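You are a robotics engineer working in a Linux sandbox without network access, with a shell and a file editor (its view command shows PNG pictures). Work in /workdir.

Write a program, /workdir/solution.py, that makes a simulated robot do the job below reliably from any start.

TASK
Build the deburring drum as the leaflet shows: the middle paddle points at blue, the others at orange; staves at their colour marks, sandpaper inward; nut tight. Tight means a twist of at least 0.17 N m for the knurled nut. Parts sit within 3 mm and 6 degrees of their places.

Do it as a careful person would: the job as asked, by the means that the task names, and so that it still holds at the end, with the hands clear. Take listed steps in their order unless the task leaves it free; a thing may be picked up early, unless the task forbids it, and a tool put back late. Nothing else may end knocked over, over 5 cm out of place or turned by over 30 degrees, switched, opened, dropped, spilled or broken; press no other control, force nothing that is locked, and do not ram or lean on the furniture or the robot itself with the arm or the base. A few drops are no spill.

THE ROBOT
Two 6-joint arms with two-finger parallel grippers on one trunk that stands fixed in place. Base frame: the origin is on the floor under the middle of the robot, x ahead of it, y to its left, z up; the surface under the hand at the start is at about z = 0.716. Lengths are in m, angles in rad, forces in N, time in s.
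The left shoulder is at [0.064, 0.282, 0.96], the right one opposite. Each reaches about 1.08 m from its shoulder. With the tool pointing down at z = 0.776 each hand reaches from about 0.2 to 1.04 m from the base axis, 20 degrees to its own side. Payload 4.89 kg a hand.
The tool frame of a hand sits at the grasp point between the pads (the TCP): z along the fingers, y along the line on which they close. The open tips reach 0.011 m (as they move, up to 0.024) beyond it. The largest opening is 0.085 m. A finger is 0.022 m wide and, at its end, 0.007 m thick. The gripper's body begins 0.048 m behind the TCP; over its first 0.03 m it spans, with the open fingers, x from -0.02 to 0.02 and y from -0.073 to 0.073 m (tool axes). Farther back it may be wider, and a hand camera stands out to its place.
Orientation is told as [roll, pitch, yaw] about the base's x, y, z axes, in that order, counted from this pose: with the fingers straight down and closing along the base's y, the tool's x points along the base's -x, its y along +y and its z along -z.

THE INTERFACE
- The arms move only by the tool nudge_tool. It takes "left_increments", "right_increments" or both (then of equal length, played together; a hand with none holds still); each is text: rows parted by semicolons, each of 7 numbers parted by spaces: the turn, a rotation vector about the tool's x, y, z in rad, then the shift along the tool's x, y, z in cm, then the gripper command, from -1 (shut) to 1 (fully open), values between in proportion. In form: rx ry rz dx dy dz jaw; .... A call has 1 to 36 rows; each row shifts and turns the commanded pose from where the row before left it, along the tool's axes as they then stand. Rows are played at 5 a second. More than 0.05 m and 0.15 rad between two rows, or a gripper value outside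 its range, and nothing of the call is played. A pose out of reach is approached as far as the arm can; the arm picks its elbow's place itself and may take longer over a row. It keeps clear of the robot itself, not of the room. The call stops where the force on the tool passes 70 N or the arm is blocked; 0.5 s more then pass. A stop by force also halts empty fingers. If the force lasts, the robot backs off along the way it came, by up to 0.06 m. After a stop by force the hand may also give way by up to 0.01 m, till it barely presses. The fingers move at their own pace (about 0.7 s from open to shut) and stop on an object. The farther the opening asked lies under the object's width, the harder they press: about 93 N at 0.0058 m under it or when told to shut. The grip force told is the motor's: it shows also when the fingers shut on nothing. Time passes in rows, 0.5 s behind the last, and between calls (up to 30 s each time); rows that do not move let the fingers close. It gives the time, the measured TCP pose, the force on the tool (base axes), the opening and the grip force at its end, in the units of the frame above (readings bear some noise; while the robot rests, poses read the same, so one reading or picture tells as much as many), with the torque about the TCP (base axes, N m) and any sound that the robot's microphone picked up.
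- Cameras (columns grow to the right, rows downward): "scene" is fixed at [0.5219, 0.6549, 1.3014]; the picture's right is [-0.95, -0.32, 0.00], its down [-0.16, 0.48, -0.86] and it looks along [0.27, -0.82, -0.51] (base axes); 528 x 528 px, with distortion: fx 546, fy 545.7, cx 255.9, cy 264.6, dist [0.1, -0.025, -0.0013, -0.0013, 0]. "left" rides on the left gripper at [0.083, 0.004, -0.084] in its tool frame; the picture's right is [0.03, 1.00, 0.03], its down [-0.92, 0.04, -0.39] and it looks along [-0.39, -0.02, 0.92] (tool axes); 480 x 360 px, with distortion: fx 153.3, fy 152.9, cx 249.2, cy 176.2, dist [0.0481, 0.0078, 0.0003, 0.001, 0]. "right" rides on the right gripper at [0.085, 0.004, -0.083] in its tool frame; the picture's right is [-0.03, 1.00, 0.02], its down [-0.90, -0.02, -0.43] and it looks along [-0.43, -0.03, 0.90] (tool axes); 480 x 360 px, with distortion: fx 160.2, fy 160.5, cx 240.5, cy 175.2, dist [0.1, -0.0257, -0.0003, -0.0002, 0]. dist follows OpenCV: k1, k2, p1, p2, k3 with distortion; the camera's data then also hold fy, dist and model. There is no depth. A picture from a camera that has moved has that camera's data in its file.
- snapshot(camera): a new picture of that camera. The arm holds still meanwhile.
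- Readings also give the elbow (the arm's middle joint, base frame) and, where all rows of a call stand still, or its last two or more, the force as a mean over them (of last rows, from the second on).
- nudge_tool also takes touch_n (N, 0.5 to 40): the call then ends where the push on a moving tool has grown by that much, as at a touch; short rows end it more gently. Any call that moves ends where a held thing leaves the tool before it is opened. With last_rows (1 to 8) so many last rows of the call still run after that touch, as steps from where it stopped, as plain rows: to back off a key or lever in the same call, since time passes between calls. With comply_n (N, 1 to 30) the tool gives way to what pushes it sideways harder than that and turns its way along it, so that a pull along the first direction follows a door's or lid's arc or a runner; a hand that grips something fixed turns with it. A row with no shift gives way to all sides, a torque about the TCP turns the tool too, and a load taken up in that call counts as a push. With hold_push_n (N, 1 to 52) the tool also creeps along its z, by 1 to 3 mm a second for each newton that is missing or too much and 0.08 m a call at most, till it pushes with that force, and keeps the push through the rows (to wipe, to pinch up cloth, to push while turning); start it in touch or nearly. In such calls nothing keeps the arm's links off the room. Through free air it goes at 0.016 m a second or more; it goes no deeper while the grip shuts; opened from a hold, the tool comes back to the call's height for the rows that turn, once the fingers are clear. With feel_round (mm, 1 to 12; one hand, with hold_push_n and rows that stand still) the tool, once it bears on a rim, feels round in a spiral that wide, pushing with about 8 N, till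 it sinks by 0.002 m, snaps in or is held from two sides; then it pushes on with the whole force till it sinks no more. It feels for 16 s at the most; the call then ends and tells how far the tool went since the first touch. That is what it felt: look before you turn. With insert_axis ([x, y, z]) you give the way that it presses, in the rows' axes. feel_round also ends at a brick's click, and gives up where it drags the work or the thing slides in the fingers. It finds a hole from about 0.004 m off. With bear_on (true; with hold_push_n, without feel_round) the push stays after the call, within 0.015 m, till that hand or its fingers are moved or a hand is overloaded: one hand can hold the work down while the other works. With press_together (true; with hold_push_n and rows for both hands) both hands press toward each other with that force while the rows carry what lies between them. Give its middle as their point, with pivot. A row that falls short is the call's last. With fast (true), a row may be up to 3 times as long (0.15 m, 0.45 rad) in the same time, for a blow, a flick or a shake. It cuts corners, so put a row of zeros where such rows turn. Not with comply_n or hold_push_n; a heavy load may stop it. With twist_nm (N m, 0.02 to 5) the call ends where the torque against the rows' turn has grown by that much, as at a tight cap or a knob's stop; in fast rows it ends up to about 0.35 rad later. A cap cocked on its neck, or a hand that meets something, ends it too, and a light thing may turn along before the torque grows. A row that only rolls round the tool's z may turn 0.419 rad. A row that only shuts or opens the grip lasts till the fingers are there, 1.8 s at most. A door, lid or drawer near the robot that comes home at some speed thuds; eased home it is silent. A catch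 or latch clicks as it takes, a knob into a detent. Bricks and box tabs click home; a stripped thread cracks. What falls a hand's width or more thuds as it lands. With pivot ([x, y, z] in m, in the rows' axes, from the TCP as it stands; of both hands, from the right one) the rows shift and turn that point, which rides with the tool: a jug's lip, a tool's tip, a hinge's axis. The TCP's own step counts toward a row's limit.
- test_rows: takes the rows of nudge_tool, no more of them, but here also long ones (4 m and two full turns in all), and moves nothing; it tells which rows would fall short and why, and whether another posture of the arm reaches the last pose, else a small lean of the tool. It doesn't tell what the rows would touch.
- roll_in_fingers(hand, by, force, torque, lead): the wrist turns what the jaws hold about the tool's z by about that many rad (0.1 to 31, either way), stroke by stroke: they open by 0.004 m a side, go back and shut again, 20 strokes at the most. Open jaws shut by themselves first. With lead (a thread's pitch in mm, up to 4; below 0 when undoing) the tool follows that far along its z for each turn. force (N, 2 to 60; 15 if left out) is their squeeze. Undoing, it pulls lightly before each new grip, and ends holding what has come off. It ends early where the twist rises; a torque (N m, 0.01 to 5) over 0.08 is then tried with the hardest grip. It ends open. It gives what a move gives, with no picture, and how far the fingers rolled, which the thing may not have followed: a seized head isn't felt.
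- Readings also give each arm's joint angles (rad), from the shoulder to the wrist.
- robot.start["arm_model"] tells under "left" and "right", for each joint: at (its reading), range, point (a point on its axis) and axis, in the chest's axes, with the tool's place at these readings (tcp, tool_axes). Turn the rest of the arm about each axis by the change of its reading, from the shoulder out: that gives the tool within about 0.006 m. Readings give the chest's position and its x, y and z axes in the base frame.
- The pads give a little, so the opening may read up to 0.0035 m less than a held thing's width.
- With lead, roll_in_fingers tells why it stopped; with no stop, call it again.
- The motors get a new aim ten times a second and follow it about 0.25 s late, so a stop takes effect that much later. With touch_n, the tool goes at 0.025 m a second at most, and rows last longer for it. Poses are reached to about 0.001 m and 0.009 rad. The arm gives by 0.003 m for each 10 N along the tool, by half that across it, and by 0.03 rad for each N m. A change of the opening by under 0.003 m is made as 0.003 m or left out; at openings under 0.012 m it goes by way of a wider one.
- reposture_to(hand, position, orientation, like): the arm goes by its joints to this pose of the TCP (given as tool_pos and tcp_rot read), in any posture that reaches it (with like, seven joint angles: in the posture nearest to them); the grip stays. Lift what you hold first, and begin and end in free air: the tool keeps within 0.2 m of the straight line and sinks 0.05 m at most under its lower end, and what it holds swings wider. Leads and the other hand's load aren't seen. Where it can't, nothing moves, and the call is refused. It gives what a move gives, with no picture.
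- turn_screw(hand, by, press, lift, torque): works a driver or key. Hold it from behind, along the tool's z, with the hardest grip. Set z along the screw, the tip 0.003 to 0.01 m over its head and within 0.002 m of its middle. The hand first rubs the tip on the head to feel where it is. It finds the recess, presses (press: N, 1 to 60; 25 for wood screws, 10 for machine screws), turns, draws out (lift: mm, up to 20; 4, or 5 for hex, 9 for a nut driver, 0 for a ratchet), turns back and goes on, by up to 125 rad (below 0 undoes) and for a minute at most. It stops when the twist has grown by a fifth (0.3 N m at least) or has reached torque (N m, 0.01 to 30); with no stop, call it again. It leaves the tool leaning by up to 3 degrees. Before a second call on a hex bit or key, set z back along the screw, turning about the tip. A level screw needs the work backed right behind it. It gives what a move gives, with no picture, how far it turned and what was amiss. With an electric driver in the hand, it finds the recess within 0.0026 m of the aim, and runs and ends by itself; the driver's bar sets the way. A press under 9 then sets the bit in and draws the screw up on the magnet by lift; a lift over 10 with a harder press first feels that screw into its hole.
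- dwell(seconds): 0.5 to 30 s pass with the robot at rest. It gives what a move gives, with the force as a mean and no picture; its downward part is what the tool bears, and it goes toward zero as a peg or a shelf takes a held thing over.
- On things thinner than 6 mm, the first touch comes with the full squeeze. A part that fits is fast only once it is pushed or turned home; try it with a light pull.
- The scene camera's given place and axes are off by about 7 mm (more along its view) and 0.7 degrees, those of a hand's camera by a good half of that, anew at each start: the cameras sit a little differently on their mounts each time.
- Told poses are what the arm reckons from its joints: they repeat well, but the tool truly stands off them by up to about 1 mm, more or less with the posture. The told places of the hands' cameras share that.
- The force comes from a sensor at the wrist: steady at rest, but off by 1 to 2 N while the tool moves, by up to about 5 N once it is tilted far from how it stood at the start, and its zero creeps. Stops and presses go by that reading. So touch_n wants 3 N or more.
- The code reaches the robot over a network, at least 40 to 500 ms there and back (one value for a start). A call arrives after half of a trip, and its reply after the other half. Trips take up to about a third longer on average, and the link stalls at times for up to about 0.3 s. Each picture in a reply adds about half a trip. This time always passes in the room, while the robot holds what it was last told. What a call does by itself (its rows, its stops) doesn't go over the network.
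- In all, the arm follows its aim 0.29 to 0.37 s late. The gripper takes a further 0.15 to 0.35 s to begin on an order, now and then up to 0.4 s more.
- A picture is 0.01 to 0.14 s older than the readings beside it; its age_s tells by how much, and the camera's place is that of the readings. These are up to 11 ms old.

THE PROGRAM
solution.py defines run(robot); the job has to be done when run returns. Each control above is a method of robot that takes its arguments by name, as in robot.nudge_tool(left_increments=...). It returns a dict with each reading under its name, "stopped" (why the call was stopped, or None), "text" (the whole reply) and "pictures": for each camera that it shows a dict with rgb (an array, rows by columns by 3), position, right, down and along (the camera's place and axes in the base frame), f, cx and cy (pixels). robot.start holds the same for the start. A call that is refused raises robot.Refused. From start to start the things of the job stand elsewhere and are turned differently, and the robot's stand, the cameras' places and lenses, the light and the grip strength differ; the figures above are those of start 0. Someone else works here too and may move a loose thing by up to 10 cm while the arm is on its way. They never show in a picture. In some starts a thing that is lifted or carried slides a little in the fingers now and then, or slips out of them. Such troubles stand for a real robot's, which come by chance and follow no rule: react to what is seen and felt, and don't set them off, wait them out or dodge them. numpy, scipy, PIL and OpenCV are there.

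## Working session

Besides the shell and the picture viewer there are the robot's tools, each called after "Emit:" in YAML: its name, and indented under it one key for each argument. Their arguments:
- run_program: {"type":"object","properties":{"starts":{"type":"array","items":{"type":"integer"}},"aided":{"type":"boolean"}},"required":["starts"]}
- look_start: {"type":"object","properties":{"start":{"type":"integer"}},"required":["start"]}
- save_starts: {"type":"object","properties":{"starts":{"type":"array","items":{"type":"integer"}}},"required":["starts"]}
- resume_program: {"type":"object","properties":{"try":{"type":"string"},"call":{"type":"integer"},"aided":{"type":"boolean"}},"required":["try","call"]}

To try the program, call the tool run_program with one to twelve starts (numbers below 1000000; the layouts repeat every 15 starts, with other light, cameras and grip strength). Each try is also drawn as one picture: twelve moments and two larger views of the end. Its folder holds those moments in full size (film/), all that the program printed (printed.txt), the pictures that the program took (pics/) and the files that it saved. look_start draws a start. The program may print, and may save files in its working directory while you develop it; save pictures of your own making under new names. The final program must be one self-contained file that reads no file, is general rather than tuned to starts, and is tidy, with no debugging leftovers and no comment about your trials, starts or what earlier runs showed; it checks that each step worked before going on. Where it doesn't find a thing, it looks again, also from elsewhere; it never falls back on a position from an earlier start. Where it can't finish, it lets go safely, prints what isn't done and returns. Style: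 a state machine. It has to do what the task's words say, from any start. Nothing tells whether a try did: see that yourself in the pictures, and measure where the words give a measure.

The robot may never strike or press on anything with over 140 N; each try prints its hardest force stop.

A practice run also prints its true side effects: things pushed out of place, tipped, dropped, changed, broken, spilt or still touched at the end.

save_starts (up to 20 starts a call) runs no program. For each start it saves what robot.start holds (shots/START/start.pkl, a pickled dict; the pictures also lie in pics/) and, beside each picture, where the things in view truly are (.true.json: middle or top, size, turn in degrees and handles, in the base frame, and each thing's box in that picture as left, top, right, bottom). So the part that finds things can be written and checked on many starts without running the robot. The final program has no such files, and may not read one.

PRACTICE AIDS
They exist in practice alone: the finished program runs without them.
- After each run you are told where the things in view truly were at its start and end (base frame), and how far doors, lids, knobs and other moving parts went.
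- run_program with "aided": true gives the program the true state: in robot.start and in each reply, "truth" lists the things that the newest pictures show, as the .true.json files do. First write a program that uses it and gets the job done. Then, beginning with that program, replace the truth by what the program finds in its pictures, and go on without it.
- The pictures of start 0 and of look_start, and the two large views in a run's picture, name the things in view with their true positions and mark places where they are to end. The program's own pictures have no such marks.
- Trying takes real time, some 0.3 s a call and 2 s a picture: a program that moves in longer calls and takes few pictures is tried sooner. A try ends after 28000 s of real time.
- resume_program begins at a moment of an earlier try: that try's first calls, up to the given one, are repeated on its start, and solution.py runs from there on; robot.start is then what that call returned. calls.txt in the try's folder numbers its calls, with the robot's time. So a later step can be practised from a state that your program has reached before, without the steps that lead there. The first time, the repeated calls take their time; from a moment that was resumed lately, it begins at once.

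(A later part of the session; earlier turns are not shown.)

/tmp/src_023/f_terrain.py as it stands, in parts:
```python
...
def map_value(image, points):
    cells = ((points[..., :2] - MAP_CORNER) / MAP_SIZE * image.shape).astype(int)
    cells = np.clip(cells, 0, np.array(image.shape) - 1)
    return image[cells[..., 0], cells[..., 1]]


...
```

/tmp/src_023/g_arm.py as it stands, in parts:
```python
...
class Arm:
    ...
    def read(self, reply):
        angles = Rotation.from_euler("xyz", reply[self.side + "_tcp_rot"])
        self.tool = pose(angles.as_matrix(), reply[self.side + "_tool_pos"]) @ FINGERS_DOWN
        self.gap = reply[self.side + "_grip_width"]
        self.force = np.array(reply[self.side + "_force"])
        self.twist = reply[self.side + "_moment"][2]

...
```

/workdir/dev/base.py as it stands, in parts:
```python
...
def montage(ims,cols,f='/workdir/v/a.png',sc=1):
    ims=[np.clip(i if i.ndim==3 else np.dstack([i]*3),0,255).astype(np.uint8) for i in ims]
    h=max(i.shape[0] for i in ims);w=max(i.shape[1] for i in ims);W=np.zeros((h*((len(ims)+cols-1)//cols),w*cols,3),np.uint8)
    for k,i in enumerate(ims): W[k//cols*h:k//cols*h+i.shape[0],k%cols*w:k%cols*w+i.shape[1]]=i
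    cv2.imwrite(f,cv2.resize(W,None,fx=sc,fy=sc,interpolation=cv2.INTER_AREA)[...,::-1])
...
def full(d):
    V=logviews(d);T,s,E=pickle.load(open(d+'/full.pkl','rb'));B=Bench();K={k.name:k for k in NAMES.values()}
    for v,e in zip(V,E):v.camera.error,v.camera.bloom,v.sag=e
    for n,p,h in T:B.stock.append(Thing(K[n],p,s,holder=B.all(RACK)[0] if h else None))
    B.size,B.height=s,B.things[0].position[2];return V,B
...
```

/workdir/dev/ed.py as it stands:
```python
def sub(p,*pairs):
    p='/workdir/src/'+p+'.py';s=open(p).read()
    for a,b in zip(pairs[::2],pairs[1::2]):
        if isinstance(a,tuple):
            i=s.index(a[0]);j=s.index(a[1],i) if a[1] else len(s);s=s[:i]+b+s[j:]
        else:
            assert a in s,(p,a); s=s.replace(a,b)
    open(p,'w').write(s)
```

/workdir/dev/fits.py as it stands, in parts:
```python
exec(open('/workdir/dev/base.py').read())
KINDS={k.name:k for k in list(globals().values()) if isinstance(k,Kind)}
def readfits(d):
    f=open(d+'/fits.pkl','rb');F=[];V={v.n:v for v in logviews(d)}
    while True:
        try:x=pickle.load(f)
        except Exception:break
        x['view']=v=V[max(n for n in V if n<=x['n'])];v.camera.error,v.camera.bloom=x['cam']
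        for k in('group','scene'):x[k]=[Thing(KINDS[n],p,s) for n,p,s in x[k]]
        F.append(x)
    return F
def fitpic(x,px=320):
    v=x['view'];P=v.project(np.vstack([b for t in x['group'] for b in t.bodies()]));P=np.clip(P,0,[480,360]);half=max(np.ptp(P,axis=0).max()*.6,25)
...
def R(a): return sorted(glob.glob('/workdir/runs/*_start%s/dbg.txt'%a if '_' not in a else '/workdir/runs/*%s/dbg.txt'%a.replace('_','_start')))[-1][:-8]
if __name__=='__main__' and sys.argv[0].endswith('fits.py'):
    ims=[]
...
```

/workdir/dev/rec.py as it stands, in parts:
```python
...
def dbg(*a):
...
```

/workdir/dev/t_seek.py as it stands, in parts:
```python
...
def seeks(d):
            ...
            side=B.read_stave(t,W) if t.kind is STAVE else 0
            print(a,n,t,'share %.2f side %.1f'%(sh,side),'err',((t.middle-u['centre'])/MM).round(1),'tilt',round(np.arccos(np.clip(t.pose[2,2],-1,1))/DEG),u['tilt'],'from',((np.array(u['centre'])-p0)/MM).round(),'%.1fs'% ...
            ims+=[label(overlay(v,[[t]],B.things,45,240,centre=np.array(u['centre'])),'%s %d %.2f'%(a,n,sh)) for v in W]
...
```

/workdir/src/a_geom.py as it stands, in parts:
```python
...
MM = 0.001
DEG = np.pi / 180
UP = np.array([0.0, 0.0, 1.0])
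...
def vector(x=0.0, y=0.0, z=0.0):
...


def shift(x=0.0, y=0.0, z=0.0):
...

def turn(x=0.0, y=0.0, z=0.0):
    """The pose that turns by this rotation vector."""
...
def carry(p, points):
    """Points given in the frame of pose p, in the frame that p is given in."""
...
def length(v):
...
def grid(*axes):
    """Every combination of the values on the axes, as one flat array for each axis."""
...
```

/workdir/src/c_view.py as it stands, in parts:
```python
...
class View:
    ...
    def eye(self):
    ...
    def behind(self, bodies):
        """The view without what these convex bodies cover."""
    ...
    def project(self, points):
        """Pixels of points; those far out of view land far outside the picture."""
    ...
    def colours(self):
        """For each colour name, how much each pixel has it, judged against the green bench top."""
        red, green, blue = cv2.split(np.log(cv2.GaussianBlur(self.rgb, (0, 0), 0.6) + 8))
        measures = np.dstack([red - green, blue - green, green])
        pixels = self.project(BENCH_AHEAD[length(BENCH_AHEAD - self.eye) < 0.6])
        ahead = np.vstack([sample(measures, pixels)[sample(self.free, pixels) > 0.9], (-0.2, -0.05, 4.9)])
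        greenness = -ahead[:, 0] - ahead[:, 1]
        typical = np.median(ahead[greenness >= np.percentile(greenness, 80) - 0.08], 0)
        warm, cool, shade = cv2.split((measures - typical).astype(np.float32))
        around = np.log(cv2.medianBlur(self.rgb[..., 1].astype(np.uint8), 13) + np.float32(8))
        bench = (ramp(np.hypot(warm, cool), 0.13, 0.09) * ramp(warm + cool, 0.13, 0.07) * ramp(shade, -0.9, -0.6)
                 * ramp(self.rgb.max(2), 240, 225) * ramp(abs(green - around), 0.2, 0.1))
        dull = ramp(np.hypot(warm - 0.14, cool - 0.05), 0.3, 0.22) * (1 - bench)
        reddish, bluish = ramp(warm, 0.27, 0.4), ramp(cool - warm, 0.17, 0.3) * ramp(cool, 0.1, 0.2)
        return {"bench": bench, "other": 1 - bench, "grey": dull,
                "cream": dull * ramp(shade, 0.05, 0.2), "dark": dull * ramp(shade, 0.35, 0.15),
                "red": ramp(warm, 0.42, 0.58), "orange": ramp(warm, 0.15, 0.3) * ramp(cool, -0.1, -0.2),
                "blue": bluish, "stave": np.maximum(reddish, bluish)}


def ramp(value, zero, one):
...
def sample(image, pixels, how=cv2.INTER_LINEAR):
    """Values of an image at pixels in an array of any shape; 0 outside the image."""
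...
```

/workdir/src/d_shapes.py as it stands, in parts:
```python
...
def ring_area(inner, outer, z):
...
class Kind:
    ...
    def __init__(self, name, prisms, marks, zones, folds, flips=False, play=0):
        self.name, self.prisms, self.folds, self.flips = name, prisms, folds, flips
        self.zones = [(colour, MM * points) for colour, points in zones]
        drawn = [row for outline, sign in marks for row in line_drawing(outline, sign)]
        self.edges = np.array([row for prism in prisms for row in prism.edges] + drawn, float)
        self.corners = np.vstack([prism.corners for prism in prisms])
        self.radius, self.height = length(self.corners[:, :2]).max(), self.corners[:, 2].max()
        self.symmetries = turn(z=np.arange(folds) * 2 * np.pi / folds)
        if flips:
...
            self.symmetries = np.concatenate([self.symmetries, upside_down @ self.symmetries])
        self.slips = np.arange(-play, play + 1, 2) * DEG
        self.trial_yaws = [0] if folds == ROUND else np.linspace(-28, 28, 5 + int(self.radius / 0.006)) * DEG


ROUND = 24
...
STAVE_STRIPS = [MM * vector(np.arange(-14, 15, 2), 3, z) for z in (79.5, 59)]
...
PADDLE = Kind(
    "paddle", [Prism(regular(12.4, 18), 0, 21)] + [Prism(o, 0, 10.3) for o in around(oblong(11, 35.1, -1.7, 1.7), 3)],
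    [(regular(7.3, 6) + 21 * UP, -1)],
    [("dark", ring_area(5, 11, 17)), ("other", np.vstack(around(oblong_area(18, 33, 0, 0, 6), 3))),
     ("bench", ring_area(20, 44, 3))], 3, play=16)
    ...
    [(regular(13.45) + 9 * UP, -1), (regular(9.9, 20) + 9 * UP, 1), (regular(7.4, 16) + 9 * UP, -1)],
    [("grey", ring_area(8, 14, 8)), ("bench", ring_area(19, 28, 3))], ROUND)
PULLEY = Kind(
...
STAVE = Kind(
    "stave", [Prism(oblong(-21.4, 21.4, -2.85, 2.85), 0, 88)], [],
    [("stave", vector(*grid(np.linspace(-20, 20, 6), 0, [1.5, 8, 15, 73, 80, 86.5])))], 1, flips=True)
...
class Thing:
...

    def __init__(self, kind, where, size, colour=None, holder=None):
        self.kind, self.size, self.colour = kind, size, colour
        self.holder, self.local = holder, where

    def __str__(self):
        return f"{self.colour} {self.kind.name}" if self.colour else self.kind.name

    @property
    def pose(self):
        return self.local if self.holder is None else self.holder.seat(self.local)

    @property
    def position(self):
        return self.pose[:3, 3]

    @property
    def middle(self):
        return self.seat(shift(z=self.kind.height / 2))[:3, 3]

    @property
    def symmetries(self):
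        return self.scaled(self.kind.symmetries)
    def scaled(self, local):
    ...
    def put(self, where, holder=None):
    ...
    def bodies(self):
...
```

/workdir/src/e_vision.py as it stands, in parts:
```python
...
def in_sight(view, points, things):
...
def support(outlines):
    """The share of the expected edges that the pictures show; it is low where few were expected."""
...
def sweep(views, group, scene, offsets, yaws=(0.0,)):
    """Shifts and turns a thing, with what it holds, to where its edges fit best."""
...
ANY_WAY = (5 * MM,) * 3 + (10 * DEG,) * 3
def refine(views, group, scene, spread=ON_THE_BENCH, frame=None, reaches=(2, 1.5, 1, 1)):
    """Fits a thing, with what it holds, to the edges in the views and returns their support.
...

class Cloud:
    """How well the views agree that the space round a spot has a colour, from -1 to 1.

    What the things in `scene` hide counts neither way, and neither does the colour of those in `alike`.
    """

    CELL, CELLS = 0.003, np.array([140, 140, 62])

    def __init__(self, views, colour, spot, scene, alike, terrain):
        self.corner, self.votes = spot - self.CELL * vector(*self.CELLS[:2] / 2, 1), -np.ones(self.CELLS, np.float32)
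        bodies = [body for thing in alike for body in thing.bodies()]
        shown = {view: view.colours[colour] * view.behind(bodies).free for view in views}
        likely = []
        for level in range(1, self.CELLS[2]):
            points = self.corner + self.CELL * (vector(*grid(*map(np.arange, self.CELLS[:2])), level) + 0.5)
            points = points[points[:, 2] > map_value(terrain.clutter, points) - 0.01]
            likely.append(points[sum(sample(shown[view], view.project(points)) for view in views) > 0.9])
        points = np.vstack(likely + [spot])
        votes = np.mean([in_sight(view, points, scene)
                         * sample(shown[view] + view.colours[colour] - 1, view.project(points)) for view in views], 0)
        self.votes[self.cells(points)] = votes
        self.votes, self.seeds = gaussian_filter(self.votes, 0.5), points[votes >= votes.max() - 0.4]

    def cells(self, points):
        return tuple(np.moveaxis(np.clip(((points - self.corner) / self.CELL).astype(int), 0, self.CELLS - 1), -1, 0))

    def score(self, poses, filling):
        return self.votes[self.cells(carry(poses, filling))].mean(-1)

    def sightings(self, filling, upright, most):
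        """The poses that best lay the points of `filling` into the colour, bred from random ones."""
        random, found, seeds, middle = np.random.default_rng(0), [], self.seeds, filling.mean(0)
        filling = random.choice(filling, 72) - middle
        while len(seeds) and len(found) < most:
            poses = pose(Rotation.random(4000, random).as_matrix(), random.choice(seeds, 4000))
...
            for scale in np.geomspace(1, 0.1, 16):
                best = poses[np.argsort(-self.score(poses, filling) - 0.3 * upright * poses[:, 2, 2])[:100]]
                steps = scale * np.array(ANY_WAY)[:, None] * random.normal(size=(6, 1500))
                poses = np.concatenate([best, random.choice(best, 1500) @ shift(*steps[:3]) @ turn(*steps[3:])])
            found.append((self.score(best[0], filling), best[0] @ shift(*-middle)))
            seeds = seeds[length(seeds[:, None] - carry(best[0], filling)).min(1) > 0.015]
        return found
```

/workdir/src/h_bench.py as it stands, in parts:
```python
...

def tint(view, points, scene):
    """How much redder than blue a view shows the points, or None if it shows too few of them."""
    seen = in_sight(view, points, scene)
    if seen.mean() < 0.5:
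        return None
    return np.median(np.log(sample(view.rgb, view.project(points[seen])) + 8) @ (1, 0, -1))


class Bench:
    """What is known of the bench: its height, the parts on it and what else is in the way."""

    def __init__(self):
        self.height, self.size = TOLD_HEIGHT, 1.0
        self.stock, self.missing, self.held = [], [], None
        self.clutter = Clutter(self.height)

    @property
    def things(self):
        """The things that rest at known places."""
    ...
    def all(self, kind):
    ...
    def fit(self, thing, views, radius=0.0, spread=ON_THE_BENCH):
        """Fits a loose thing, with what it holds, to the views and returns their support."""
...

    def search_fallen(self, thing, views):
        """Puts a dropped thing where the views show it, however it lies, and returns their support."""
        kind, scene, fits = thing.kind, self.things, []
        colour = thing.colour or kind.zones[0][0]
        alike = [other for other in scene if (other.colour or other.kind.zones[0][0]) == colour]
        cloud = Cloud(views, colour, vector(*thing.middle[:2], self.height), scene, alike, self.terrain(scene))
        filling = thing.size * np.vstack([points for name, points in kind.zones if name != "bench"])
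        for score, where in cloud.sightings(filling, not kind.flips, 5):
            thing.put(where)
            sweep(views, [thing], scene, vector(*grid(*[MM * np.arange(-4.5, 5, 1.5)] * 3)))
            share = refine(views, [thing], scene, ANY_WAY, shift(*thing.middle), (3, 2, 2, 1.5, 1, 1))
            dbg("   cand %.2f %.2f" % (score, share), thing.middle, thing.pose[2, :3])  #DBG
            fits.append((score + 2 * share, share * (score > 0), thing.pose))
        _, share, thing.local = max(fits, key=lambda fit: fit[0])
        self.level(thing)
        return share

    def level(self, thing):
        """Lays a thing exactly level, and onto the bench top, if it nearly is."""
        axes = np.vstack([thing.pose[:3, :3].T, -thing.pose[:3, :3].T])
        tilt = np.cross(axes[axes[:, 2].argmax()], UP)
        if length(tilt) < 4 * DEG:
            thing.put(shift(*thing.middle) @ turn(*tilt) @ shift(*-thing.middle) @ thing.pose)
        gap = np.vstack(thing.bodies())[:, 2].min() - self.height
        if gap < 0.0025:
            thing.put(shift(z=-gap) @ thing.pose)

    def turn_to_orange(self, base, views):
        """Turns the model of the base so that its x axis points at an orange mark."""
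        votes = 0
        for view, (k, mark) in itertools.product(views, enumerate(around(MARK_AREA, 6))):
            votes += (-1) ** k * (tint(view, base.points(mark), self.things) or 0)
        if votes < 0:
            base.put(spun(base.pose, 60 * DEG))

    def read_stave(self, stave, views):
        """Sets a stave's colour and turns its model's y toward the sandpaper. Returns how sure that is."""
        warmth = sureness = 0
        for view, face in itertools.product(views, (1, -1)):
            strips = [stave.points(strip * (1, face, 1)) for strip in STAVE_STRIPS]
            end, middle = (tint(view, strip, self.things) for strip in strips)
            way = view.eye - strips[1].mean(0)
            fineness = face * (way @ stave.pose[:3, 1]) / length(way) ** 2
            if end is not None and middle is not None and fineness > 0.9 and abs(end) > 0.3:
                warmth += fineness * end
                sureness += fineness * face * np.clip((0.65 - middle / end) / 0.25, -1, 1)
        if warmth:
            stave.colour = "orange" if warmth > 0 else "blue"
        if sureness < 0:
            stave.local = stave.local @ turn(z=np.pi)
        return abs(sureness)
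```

View /workdir/v/a.png

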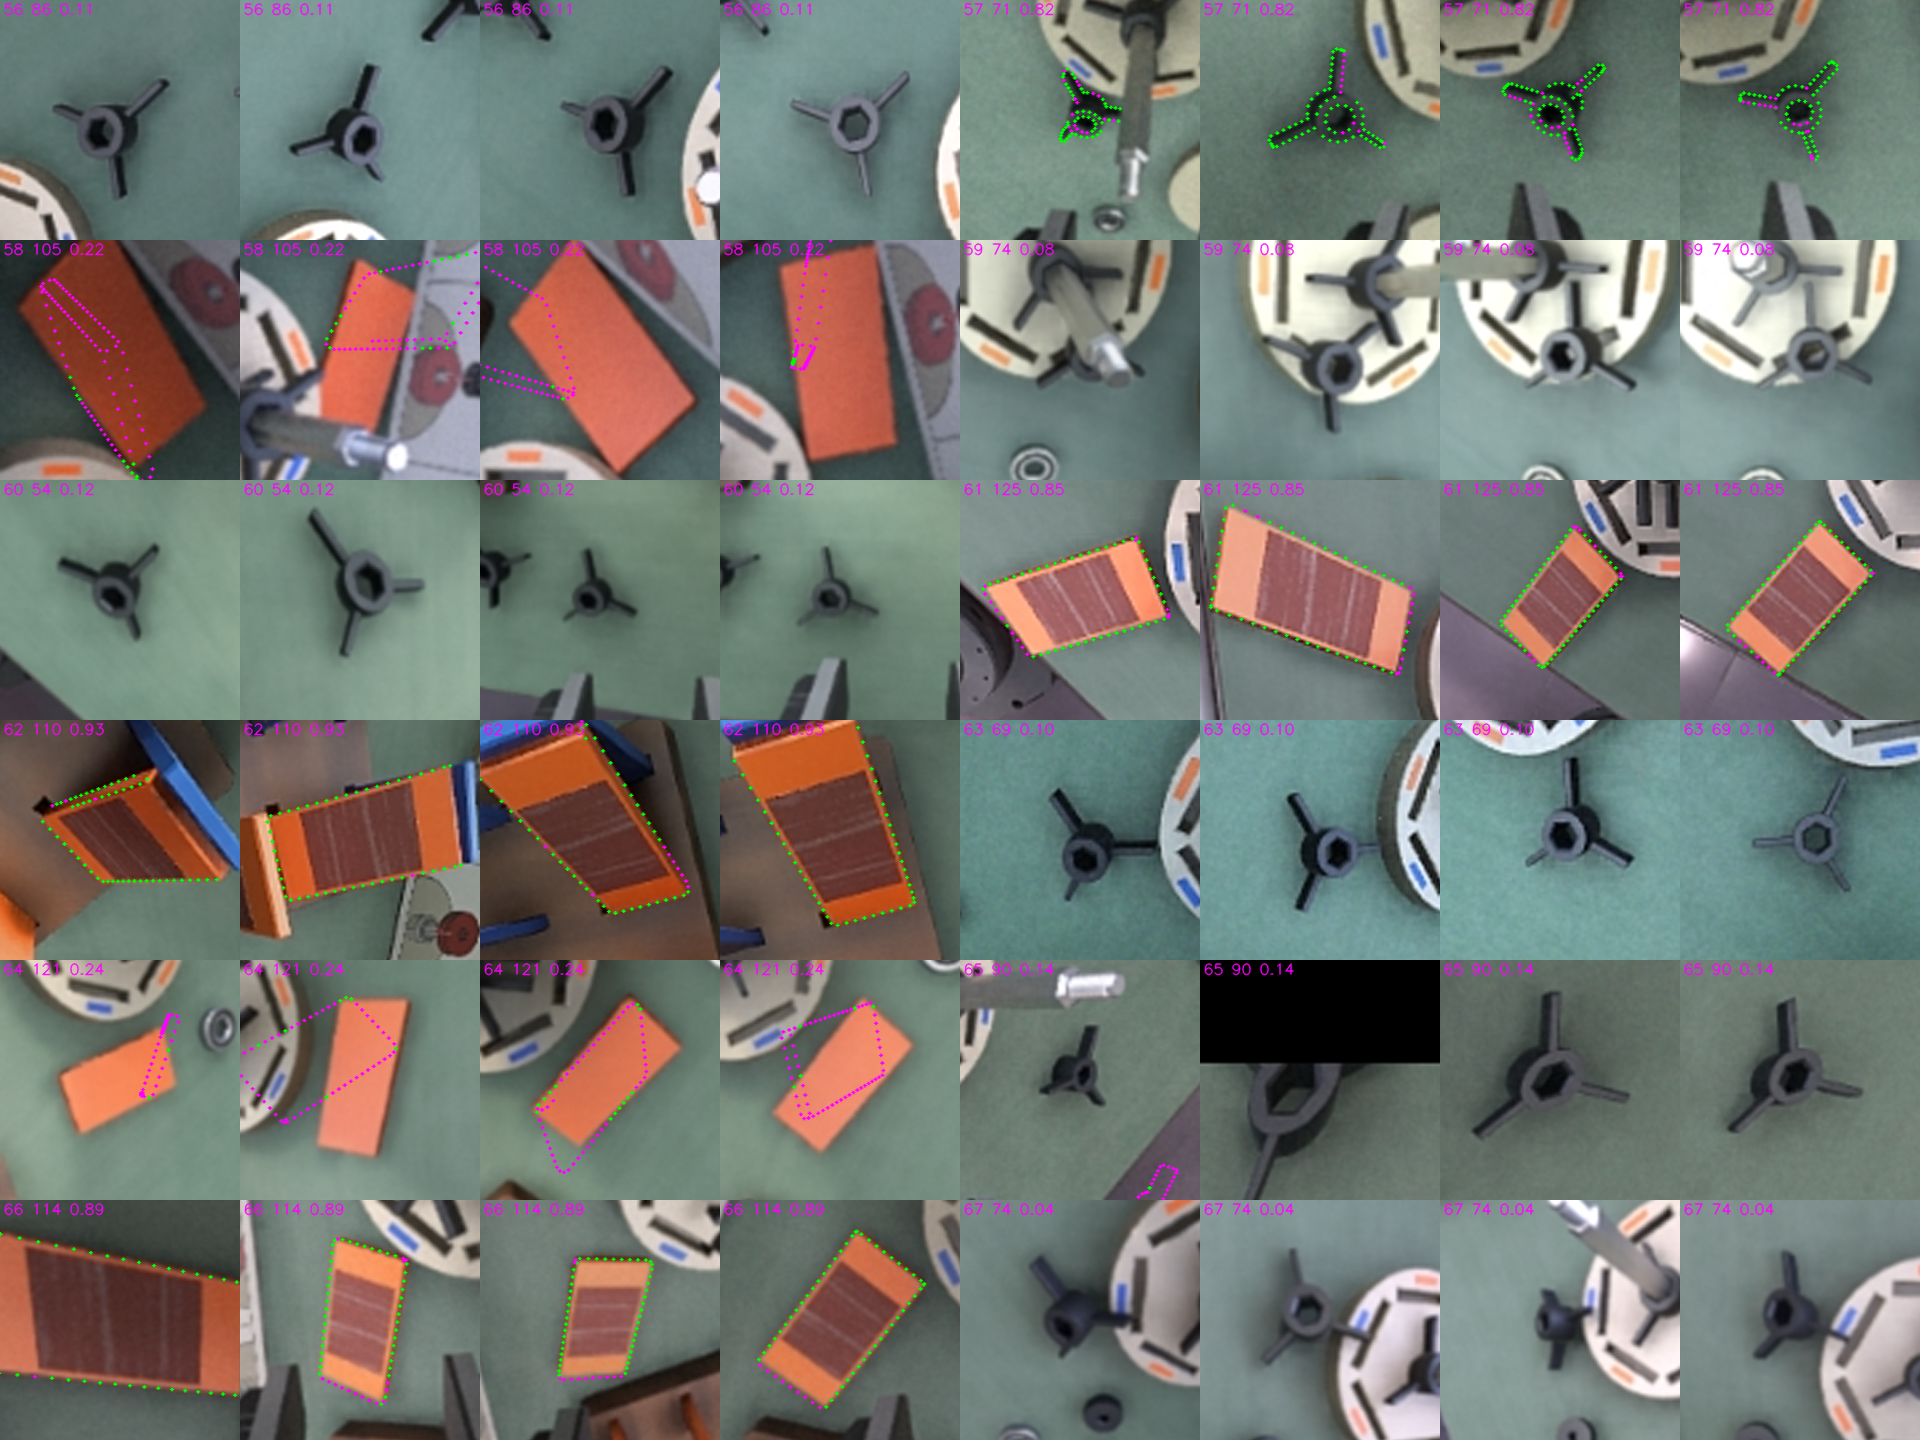

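```bash
cd /workdir && export OMP_NUM_THREADS=1 OPENBLAS_NUM_THREADS=1
cat > /tmp/e.py <<'E'
exec(open('/workdir/dev/ed.py').read())
sub('c_view','''        return {"bench": bench''','''        orange = ramp(warm, 0.15, 0.3) * np.maximum(ramp(cool, -0.1, -0.2), ramp(warm + shade, 0.45, 0.6))
        return {"bench": bench''','''"orange": ramp(warm, 0.15, 0.3) * ramp(cool, -0.1, -0.2),
                "blue"''','''"orange": orange, "blue"''')
sub('e_vision',('class Cloud:',None),'')
s=open('/workdir/src/e_vision.py').read().rstrip('\n')+'\n';open('/workdir/src/e_vision.py','w').write(s)
sub('h_bench','class Bench:','''class Cloud:
    """How well the views agree that the space round a lost thing has its colour, from -1 to 1.

    What known things hide counts neither way, and neither does the colour in front of clutter or of like things.
    """

    CELL, CELLS = 0.003, np.array([140, 140, 62])

    def __init__(self, views, thing, bench):
        self.corner = vector(*thing.middle[:2], bench.height) - self.CELL * vector(*self.CELLS[:2] / 2, 1)
        alike = bench.bodies(without=[other for other in bench.things if other.looks != thing.looks])
        fresh = {view: view.colours[thing.looks] * view.behind(alike).free for view in views}

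        def shown(view, points):
            ground = view.eye + (points - view.eye) * (view.eye[2] - bench.height) / (view.eye - points)[:, 2:]
            return sample(fresh[view], view.project(points)) * map_value(bench.clutter.bench, ground)

        points = [self.corner[None]]
        for level in range(1, self.CELLS[2]):
            layer = self.corner + self.CELL * (vector(*grid(*map(np.arange, self.CELLS[:2])), level) + 0.5)
            points.append(layer[sum(shown(view, layer) for view in views) > 0.9])
        points = np.vstack(points)
        votes = np.mean([(shown(view, points) + sample(view.colours[thing.looks], view.project(points)) - 1)
                         * in_sight(view, points, bench.things) for view in views], 0)
        self.votes = -np.ones(self.CELLS, np.float32)
        self.votes[self.cells(points)] = votes
        self.votes = gaussian_filter(self.votes, 0.5)
        self.points, self.density = points, gaussian_filter(self.votes, 1.5)[self.cells(points)]

    def cells(self, points):
        return tuple(np.moveaxis(np.clip(((points - self.corner) / self.CELL).astype(int), 0, self.CELLS - 1), -1, 0))

    def score(self, poses, filling):
        return self.votes[self.cells(carry(poses, filling))].mean(-1)

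    def sightings(self, filling, upright, most):
        """The poses that best lay the points of `filling` into the colour, bred from random ones."""
        random, density, middle = np.random.default_rng(0), self.density.copy(), filling.mean(0)
        filling = random.permutation(filling)[:90] - middle
        for _ in range(most):
            near = length(self.points - self.points[density.argmax()]) < 0.015
            density[near] -= 0.5
            poses = pose(Rotation.random(4000, random).as_matrix(), random.choice(self.points[near], 4000))
            poses = poses @ shift(*-random.choice(filling, 4000).T)
            for scale in np.geomspace(1, 0.1, 16):
                best = poses[np.argsort(-self.score(poses, filling) - 0.3 * upright * abs(poses[:, 2, 2]))[:100]]
                steps = scale * np.array(ANY_WAY)[:, None] * random.normal(size=(6, 1500))
                poses = np.concatenate([best, random.choice(best, 1500) @ shift(*steps[:3]) @ turn(*steps[3:])])
            yield self.score(best[0], filling), best[0] @ shift(*-middle)


class Bench:''',('    def search_fallen(','    def turn_to_orange('),'''    def search_fallen(self, thing, views):
        """Puts a dropped thing where the views show it, however it lies, and returns their support."""
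        kind, scene, fits = thing.kind, self.things, []
        filling = thing.size * np.vstack([points for colour, points in kind.zones if colour != "bench"])
        ways_up = [np.eye(4)] if kind.flips else [np.eye(4), thing.scaled(kind.upside_down)]
        sightings = Cloud(views, thing, self).sightings(filling, kind is not STAVE, 5)
        for (score, where), way_up in itertools.product(sightings, ways_up):
            thing.put(where @ way_up)
            sweep(views, [thing], scene, vector(*grid(*[MM * np.arange(-6, 7, 1.5)] * 3)))
            share = refine(views, [thing], scene, ANY_WAY, shift(*thing.middle), (3, 2, 2, 1.5, 1, 1))
            dbg("   cand %.2f %.2f" % (score, share), thing.middle, thing.pose[2, :3])  #DBG
            fits.append((share * ramp(score, -0.3, 0), thing.pose))
        share, thing.local = max(fits, key=lambda fit: fit[0])
        self.level(thing)
        return share

    def level(self, thing):
        """Lays a thing exactly level, and onto the bench top, if it nearly is."""
        axes = np.vstack([thing.pose[:3, :3].T, -thing.pose[:3, :3].T])
        tilt = np.cross(axes[axes[:, 2].argmax()], UP)
        if length(tilt) < 4 * DEG:
            thing.put(shift(*thing.middle) @ turn(*tilt) @ shift(*-thing.middle) @ thing.pose)
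            gap = np.vstack(thing.bodies())[:, 2].min() - self.height
            thing.put(shift(z=-gap * (gap < 0.0045)) @ thing.pose)

''')
sub('d_shapes','''        if flips:
            upside_down = shift(z=self.height) @ turn(y=np.pi)
            self.symmetries = np.concatenate([self.symmetries, upside_down @ self.symmetries])
''','''        self.upside_down = shift(z=self.height) @ (turn(y=np.pi) if flips else turn(x=np.pi))
        if flips:
            self.symmetries = np.concatenate([self.symmetries, self.upside_down @ self.symmetries])
''','''    @property
    def pose(self):
        return self.local if''','''    @property
    def looks(self):
        return self.colour or self.kind.zones[0][0]

    @property
    def pose(self):
        return self.local if''')
s=open('/workdir/dev/t_seek.py').read().replace("((t.middle-u['centre'])/MM).round(1)","((t.middle-u['centre']+(t.kind is PADDLE)*.008*vector(np.cos((u['yaw']+90)*DEG),np.sin((u['yaw']+90)*DEG)))/MM).round(1)")
open('/workdir/dev/t_seek.py','w').write(s)
E
python /tmp/e.py; python dev/t_seek.py 56,57,58,59,60,61,62,63,64,65,66,67;python dev/t_seek.py 59,65,67 -v
```

```text
56 86 paddle share 0.89 side 0.0 err [-0.1 -0.3 -0.8] tilt 0 0 from [ 22.  22. -63.] 3.1s
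57 71 paddle share 0.83 side 0.0 err [ 0.1 -0.7  0.6] tilt 0 0 from [ -76.  -59. -167.] 5.4s
58 105 orange stave share 0.18 side 4.3 err [-21.2  -8.9  39.5] tilt 123 90 from [  56.    0. -144.] 2.3s
59 74 paddle share 0.85 side 0.0 err [-0.9  0.1 -0.6] tilt 0 0 from [ -31.  -31. -150.] 4.5s
60 54 paddle share 0.88 side 0.0 err [-0.4 -2.  -0. ] tilt 0 0 from [-66.  47. -86.] 4.6s
61 125 orange stave share 0.85 side 1.1 err [-0.   0.1 -0.9] tilt 90 90 from [ -66.   64. -146.] 1.7s
62 110 orange stave share 0.92 side 11.1 err [ 0.5  0.2 -0.5] tilt 39 39 from [ 45.  22. -99.] 2.1s
63 69 paddle share 0.87 side 0.0 err [ 0.5 -0.   0.1] tilt 0 0 from [  -3.    0. -105.] 3.9s
64 121 orange stave share 0.91 side 12.2 err [ 0.5  0.2 -0.2] tilt 90 90 from [ -18.  -30. -118.] 2.0s
65 90 paddle share 0.85 side 0.0 err [14.9  4.2 -0.9] tilt 180 180 from [-130.  -96. -170.] 4.8s
66 114 orange stave share 0.89 side 6.9 err [-0.9  0.8 -1.1] tilt 90 90 from [  29.  110. -148.] 1.9s
67 74 paddle share 0.77 side 0.0 err [ 1.7 -0.9 -3.2] tilt 28 29 from [ -20.   13. -123.] 4.2s
437 MB
   cand 0.83 0.85 [ 0.843 -0.104  0.747] [0.001 0.007 1.   ]
   cand 0.83 0.72 [ 0.844 -0.104  0.738] [ 0.128 -0.029 -0.991]
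   cand 0.83 0.84 [ 0.843 -0.104  0.747] [0.001 0.006 1.   ]
   cand 0.83 0.79 [ 0.843 -0.104  0.736] [ 0.026 -0.055 -0.998]
   cand 0.83 0.85 [ 0.843 -0.104  0.747] [0.002 0.005 1.   ]
   cand 0.83 0.79 [ 0.844 -0.104  0.736] [ 0.047 -0.072 -0.996]
   cand 0.38 0.26 [ 0.75  -0.118  0.74 ] [-0.054 -0.37  -0.927]
   cand 0.38 0.28 [ 0.753 -0.122  0.728] [-0.023  0.443  0.896]
   cand 0.83 0.84 [ 0.843 -0.104  0.747] [0.006 0.002 1.   ]
   cand 0.83 0.77 [ 0.843 -0.104  0.737] [ 0.024 -0.049 -0.999]
59 74 paddle share 0.85 side 0.0 err [-0.9  0.1 -0.6] tilt 0 0 from [ -31.  -31. -150.] 4.6s
   cand 0.91 0.85 [0.81  0.011 0.72 ] [-0.003 -0.    -1.   ]
   cand 0.91 0.55 [0.81  0.011 0.72 ] [-0.005  0.003  1.   ]
   cand 0.91 0.85 [0.81  0.011 0.72 ] [ 0.002 -0.003 -1.   ]
   cand 0.91 0.54 [0.81  0.011 0.72 ] [0.    0.003 1.   ]
   cand 0.64 0.32 [0.887 0.229 0.736] [ 0.189  0.033 -0.982]
   cand 0.64 0.30 [0.884 0.238 0.737] [ 0.148 -0.097  0.984]
   cand 0.63 0.34 [0.885 0.232 0.733] [-0.011 -0.081 -0.997]
   cand 0.63 0.24 [0.885 0.238 0.738] [ 0.053 -0.115  0.992]
   cand 0.59 0.16 [0.94  0.293 0.738] [-0.446 -0.242 -0.861]
   cand 0.59 0.18 [0.939 0.296 0.746] [-0.41   0.204  0.889]
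65 90 paddle share 0.85 side 0.0 err [14.9  4.2 -0.9] tilt 180 180 from [-130.  -96. -170.] 4.5s
   cand 0.95 0.77 [ 0.711 -0.069  0.733] [-0.238 -0.41   0.881]
   cand 0.95 0.66 [ 0.715 -0.072  0.723] [-0.227  0.411 -0.883]
   cand 0.95 0.77 [ 0.711 -0.069  0.733] [-0.238 -0.41   0.88 ]
   cand 0.95 0.64 [ 0.716 -0.072  0.723] [-0.219  0.411 -0.885]
   cand 0.95 0.76 [ 0.711 -0.069  0.733] [-0.238 -0.41   0.88 ]
   cand 0.95 0.66 [ 0.715 -0.072  0.723] [-0.225  0.41  -0.884]
   cand 0.96 0.77 [ 0.711 -0.069  0.733] [-0.238 -0.411  0.88 ]
   cand 0.96 0.67 [ 0.715 -0.072  0.723] [-0.228  0.412 -0.882]
   cand 0.95 0.77 [ 0.711 -0.069  0.733] [-0.237  0.411  0.88 ]
   cand 0.95 0.66 [ 0.715 -0.072  0.723] [-0.241 -0.408 -0.881]
67 74 paddle share 0.77 side 0.0 err [ 1.7 -0.9 -3.2] tilt 28 29 from [ -20.   13. -123.] 4.0s
406 MB
```

```bash
cd /workdir && export OMP_NUM_THREADS=1 OPENBLAS_NUM_THREADS=1
cat > /tmp/e.py <<'E'
exec(open('/workdir/dev/ed.py').read())
sub('h_bench','''            return sample(fresh[view], view.project(points)) * map_value(bench.clutter.bench, ground)
''','''            trust = np.maximum(map_value(bench.clutter.bench, ground), 0.6 * (thing.kind is STAVE))
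            return trust * sample(fresh[view], view.project(points))
''','''        self.points, self.density = points, gaussian_filter(self.votes, 1.5)[self.cells(points)]
''','''        away = length((points - thing.middle)[:, :2])
        self.points, self.density = points, gaussian_filter(self.votes, 1.5)[self.cells(points)] - 2 * away
''','''        share, thing.local = max(fits, key=lambda fit: fit[0])
        self.level''','''        share, thing.local = max(fits, key=lambda fit: fit[0] + 0.04 * fit[1][2, 2] * (not kind.flips))
        self.level''')
E
python /tmp/e.py; python dev/t_seek.py 58,61,62,64,66
cat > /tmp/c.py <<'E'
exec(open('/workdir/dev/t_seek.py').read().split("if sys.argv[0]")[0])
rows=[]
def feats(st,V,B,truthface,flat):
    for view,face in itertools.product(V,(1,-1)):
        strips=[st.points(s*(1,face,1)) for s in STAVE_STRIPS];way=view.eye-strips[1].mean(0);fine=face*(way@st.pose[:3,1])/length(way)**2
        seen=[in_sight(view,s,B.things) for s in strips]
        if fine>.9 and min(s.mean() for s in seen)>=.5:
            e,m=[np.median(np.log(sample(view.rgb,view.project(s[k]))+8),0) for s,k in zip(strips,seen)]
            te,tm=e[0]-e[2],m[0]-m[2]
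            if abs(te)>.3: rows.append((flat,te>0,face==truthface,tm/te,e.max()-m.max()))
for d in SURVEYS:
    V,B=full(d)
    for s in B.all(STAVE): B.read_stave(s,V);feats(s,V,B,1,0)
for a,up in (('58',-1),('61',1),('64',-1),('66',1),('62',1)):
    for n,B,t,W,u in seeks(R(a)):
        B.search_fallen(t,W);feats(t,W,B,up*np.sign(t.pose[2,1]),1)
A=np.array(rows,float)
for f,o,s in itertools.product((0,1),(1,0),(1,0)):
    X=A[(A[:,0]==f)&(A[:,1]==o)&(A[:,2]==s)]
    if len(X):print('flat' if f else 'rack','orange' if o else 'blue','sand' if s else 'plain',len(X),'ratio',np.percentile(X[:,3],[0,5,50,95,100]).round(2),'dark',np.percentile(X[:,4],[0,5,50,95,100]).round(2),'comb',np.percentile(X[:,4]+1-X[:,3],[0,5,50,95,100]).round(2))
E
python /tmp/c.py
```

```text
58 105 orange stave share 0.19 side 4.0 err [-24.7  -5.8  38.5] tilt 124 90 from [  56.    0. -144.] 2.4s
61 125 orange stave share 0.86 side 4.8 err [-0.   0.1 -0.9] tilt 90 90 from [ -66.   64. -146.] 1.6s
62 110 orange stave share 0.92 side 10.7 err [ 0.5  0.2 -0.4] tilt 141 39 from [ 45.  22. -99.] 2.1s
64 121 orange stave share 0.91 side 12.4 err [ 0.5  0.2 -0.2] tilt 90 90 from [ -18.  -30. -118.] 2.0s
66 114 orange stave share 0.89 side 6.9 err [-0.9  0.8 -1.1] tilt 90 90 from [  29.  110. -148.] 1.9s
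348 MB
rack orange sand 80 ratio [-0.19  0.21  0.32  0.43  0.55] dark [0.32 0.67 0.74 0.83 0.85] comb [1.1  1.27 1.42 1.56 1.64]
rack orange plain 65 ratio [-0.12  0.87  0.99  1.11  1.58] dark [-0.23  0.01  0.05  0.12  0.14] comb [-0.81 -0.07  0.06  0.24  1.17]
rack blue sand 57 ratio [-0.19 -0.16  0.1   0.21  0.41] dark [0.22 0.52 0.62 0.77 0.82] comb [0.86 1.39 1.52 1.74 1.77]
rack blue plain 71 ratio [0.83 0.9  0.97 1.02 1.06] dark [0.01 0.01 0.03 0.07 0.1 ] comb [-0.04  0.    0.06  0.15  0.27]
flat orange sand 12 ratio [0.28 0.29 0.47 0.65 0.68] dark [0.38 0.39 0.52 0.65 0.68] comb [0.72 0.74 1.05 1.27 1.28]
flat orange plain 6 ratio [0.9  0.92 0.98 1.08 1.08] dark [-0.05 -0.04  0.01  0.03  0.04] comb [-0.08 -0.07 -0.01  0.1   0.12]
```

```bash
cd /workdir && export OMP_NUM_THREADS=1 OPENBLAS_NUM_THREADS=1
cat > /tmp/e.py <<'E'
exec(open('/workdir/dev/ed.py').read())
sub('h_bench',('def tint(','class Cloud'),'''def tint(view, points, scene):
    """How much redder than blue, and how bright, a view shows the points; NaN if it shows too few of them."""
    seen = in_sight(view, points, scene)
    if seen.mean() < 0.5:
        return np.nan, np.nan
    red, _, blue = np.log(sample(view.rgb, view.project(points[seen])) + 8).T
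    return np.median(red - blue), np.median(np.maximum(red, blue))


''','(tint(view, base.points(mark), self.things) or 0)','np.nan_to_num(tint(view, base.points(mark), self.things)[0])',
'''            end, middle = (tint(view, strip, self.things) for strip in strips)
''','''            (redness, end), (_, middle) = (tint(view, strip, self.things) for strip in strips)
''',('            if end is not None and','        if warmth:'),'''            if fineness > 0.9 and abs(redness) > 0.3 and np.isfinite(middle):
                warmth += fineness * redness
                sureness += fineness * face * np.clip((end - middle - 0.25) / 0.15, -1, 1)
''')
E
python /tmp/e.py; cat > /tmp/c.py <<'E'
exec(open('/workdir/dev/t_seek.py').read().split("if sys.argv[0]")[0])
dbg=print
for n,B,t,W,u in seeks(R(sys.argv[1])):
    if len(sys.argv)>2 and n!=int(sys.argv[2]): continue
    c=Cloud(W,t,B);print(u['centre'],c.points[c.density.argmax()],c.density.max());B.search_fallen(t,W)
    montage([v.raw for v in W]+[255*v.colours[t.looks] for v in W]+[cv2.resize(127+127*c.votes.max(2),None,fx=2.5,fy=2.5),B.clutter.bench*255],4,sc=.75)
E
python /tmp/c.py 58
```

```text
[0.89, -0.177, 0.727] [ 0.88  -0.188  0.74 ] 0.8997880341690443
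   cand 0.61 0.14 [ 0.861 -0.173  0.768] [-0.569 -0.521 -0.636]
   cand 0.61 0.15 [ 0.869 -0.183  0.768] [-0.68  -0.443 -0.585]
   cand 0.61 0.18 [ 0.869 -0.186  0.766] [ 0.736 -0.405  0.543]
   cand 0.61 0.19 [ 0.865 -0.183  0.766] [-0.752 -0.345 -0.562]
   cand 0.61 0.16 [ 0.866 -0.183  0.766] [-0.718 -0.42  -0.555]
```

View /workdir/v/a.png

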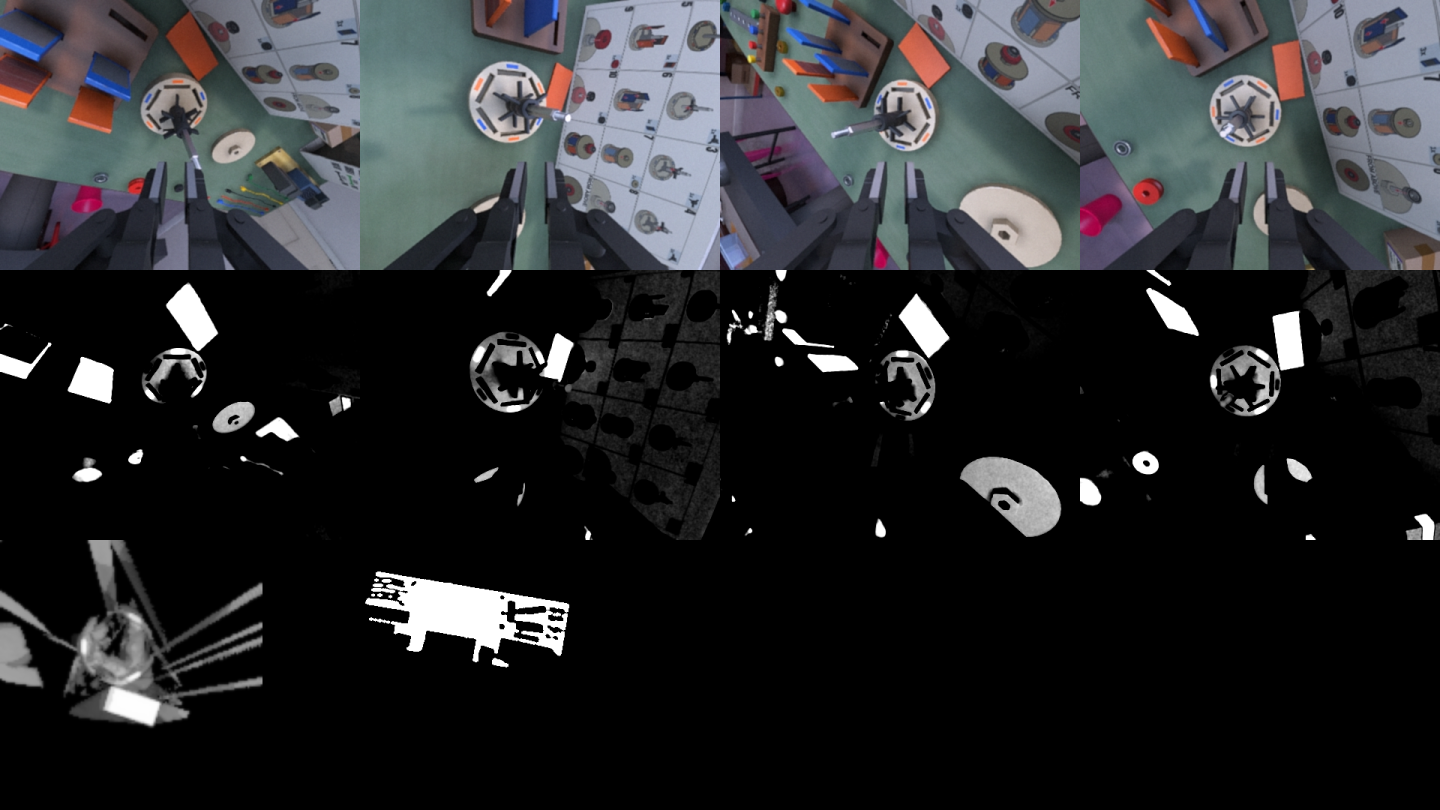

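```bash
cd /workdir && export OMP_NUM_THREADS=1 OPENBLAS_NUM_THREADS=1
cat > /tmp/e.py <<'E'
exec(open('/workdir/dev/ed.py').read())
sub('c_view','''        orange = ramp(warm, 0.15, 0.3) * np.maximum(ramp(cool, -0.1, -0.2), ramp(warm + shade, 0.45, 0.6))
''','''        orange = reddish * np.maximum(ramp(cool, -0.1, -0.2), ramp(warm + shade, 0.45, 0.6))
''')
sub('h_bench',('    def sightings(self, filling','class Bench'),'''    def breed(self, filling, seeds, tumble):
        """The pose that best lays flat points into the colour near the seeds; it stays level unless it may tumble."""
        random = self.random
        tilts = tumble * random.normal(size=(2, 4000))
        poses = (shift(*random.choice(seeds, 4000).T) @ turn(*tilts) @ turn(z=random.uniform(0, 2 * np.pi, 4000))
                 @ shift(*-random.choice(filling, 4000).T))
        for scale in np.geomspace(1, 0.1, 16):
            best = poses[np.argsort(-self.score(poses, filling))[:100]]
            steps = (scale * np.multiply(ANY_WAY, (1, 1, 1, tumble, tumble, 1)) * random.normal(size=(1500, 6))).T
            poses = np.concatenate([best, random.choice(best, 1500) @ shift(*steps[:3]) @ turn(*steps[3:])])
        return best[0]

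    def sightings(self, thing, spots):
        """Likely poses of the thing at the densest spots, each with its score."""
        filling = thing.size * np.vstack([points for colour, points in thing.kind.zones if colour != "bench"])
        flat = turn(x=90 * DEG * (thing.kind is STAVE)) @ shift(*-filling.mean(0))
        filling = carry(flat, self.random.permutation(filling)[:90])
        for _ in range(spots):
            near = length(self.points - self.points[self.density.argmax()]) < 0.025
            self.density[near] -= 0.5
            for tumble in (0, 1):
                where = self.breed(filling, self.points[near], tumble)
                yield self.score(where, filling), where @ flat


''','''        self.votes = gaussian_filter(self.votes, 0.5)
''','''        self.votes, self.random = gaussian_filter(self.votes, 0.5), np.random.default_rng(0)
''','''        filling = thing.size * np.vstack([points for colour, points in kind.zones if colour != "bench"])
        ways_up''','''        ways_up''','''        sightings = Cloud(views, thing, self).sightings(filling, kind is not STAVE, 5)
        for (score, where), way_up in itertools.product(sightings, ways_up):''','''        for (score, where), way_up in itertools.product(Cloud(views, thing, self).sightings(thing, 4), ways_up):''')
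sub('d_shapes','''("bench", ring_area(19, 28, 3))], ROUND)''','''("bench", ring_area(19, 28, 3))], ROUND, flips=True)''')
E
python /tmp/e.py; grep -n "^BEARING" -A4 src/d_shapes.py; python dev/t_seek.py 56,57,58,59,60,61,62,63,64,65,66,67
```

```text
110:BEARING = Kind(
111-    "bearing", [Prism(regular(15.8), 0, 9)],
112-    [(regular(13.45) + 9 * UP, -1), (regular(9.9, 20) + 9 * UP, 1), (regular(7.4, 16) + 9 * UP, -1)],
113-    [("grey", ring_area(8, 14, 8)), ("bench", ring_area(19, 28, 3))], ROUND, flips=True)
114-PULLEY = Kind(
56 86 paddle share 0.89 side 0.0 err [-0.1 -0.3 -0.8] tilt 0 0 from [ 22.  22. -63.] 4.2s
57 71 paddle share 0.83 side 0.0 err [ 0.1 -0.7  0.6] tilt 0 0 from [ -76.  -59. -167.] 6.4s
58 105 orange stave share 0.82 side 10.2 err [-0.4  0.3  2.6] tilt 88 90 from [  56.    0. -144.] 2.1s
59 74 paddle share 0.85 side 0.0 err [-0.9  0.1 -0.7] tilt 0 0 from [ -31.  -31. -150.] 5.3s
60 54 paddle share 0.88 side 0.0 err [-0.4 -1.9 -0. ] tilt 0 0 from [-66.  47. -86.] 5.5s
61 125 orange stave share 0.86 side 12.1 err [-0.1  0.1 -0.9] tilt 90 90 from [ -66.   64. -146.] 1.9s
62 110 orange stave share 0.93 side 12.3 err [ 0.5  0.2 -0.4] tilt 39 39 from [ 45.  22. -99.] 2.3s
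63 69 paddle share 0.87 side 0.0 err [ 0.5 -0.   0.1] tilt 0 0 from [  -3.    0. -105.] 5.1s
64 121 orange stave share 0.92 side 12.2 err [ 0.5  0.2 -0.2] tilt 90 90 from [ -18.  -30. -118.] 2.4s
65 90 paddle share 0.85 side 0.0 err [14.9  4.2 -0.9] tilt 180 180 from [-130.  -96. -170.] 5.2s
66 114 orange stave share 0.89 side 11.9 err [-0.9  0.8 -1.1] tilt 90 90 from [  29.  110. -148.] 2.2s
67 74 paddle share 0.77 side 0.0 err [ 1.7 -0.9 -3.1] tilt 28 29 from [ -20.   13. -123.] 4.7s
438 MB
```

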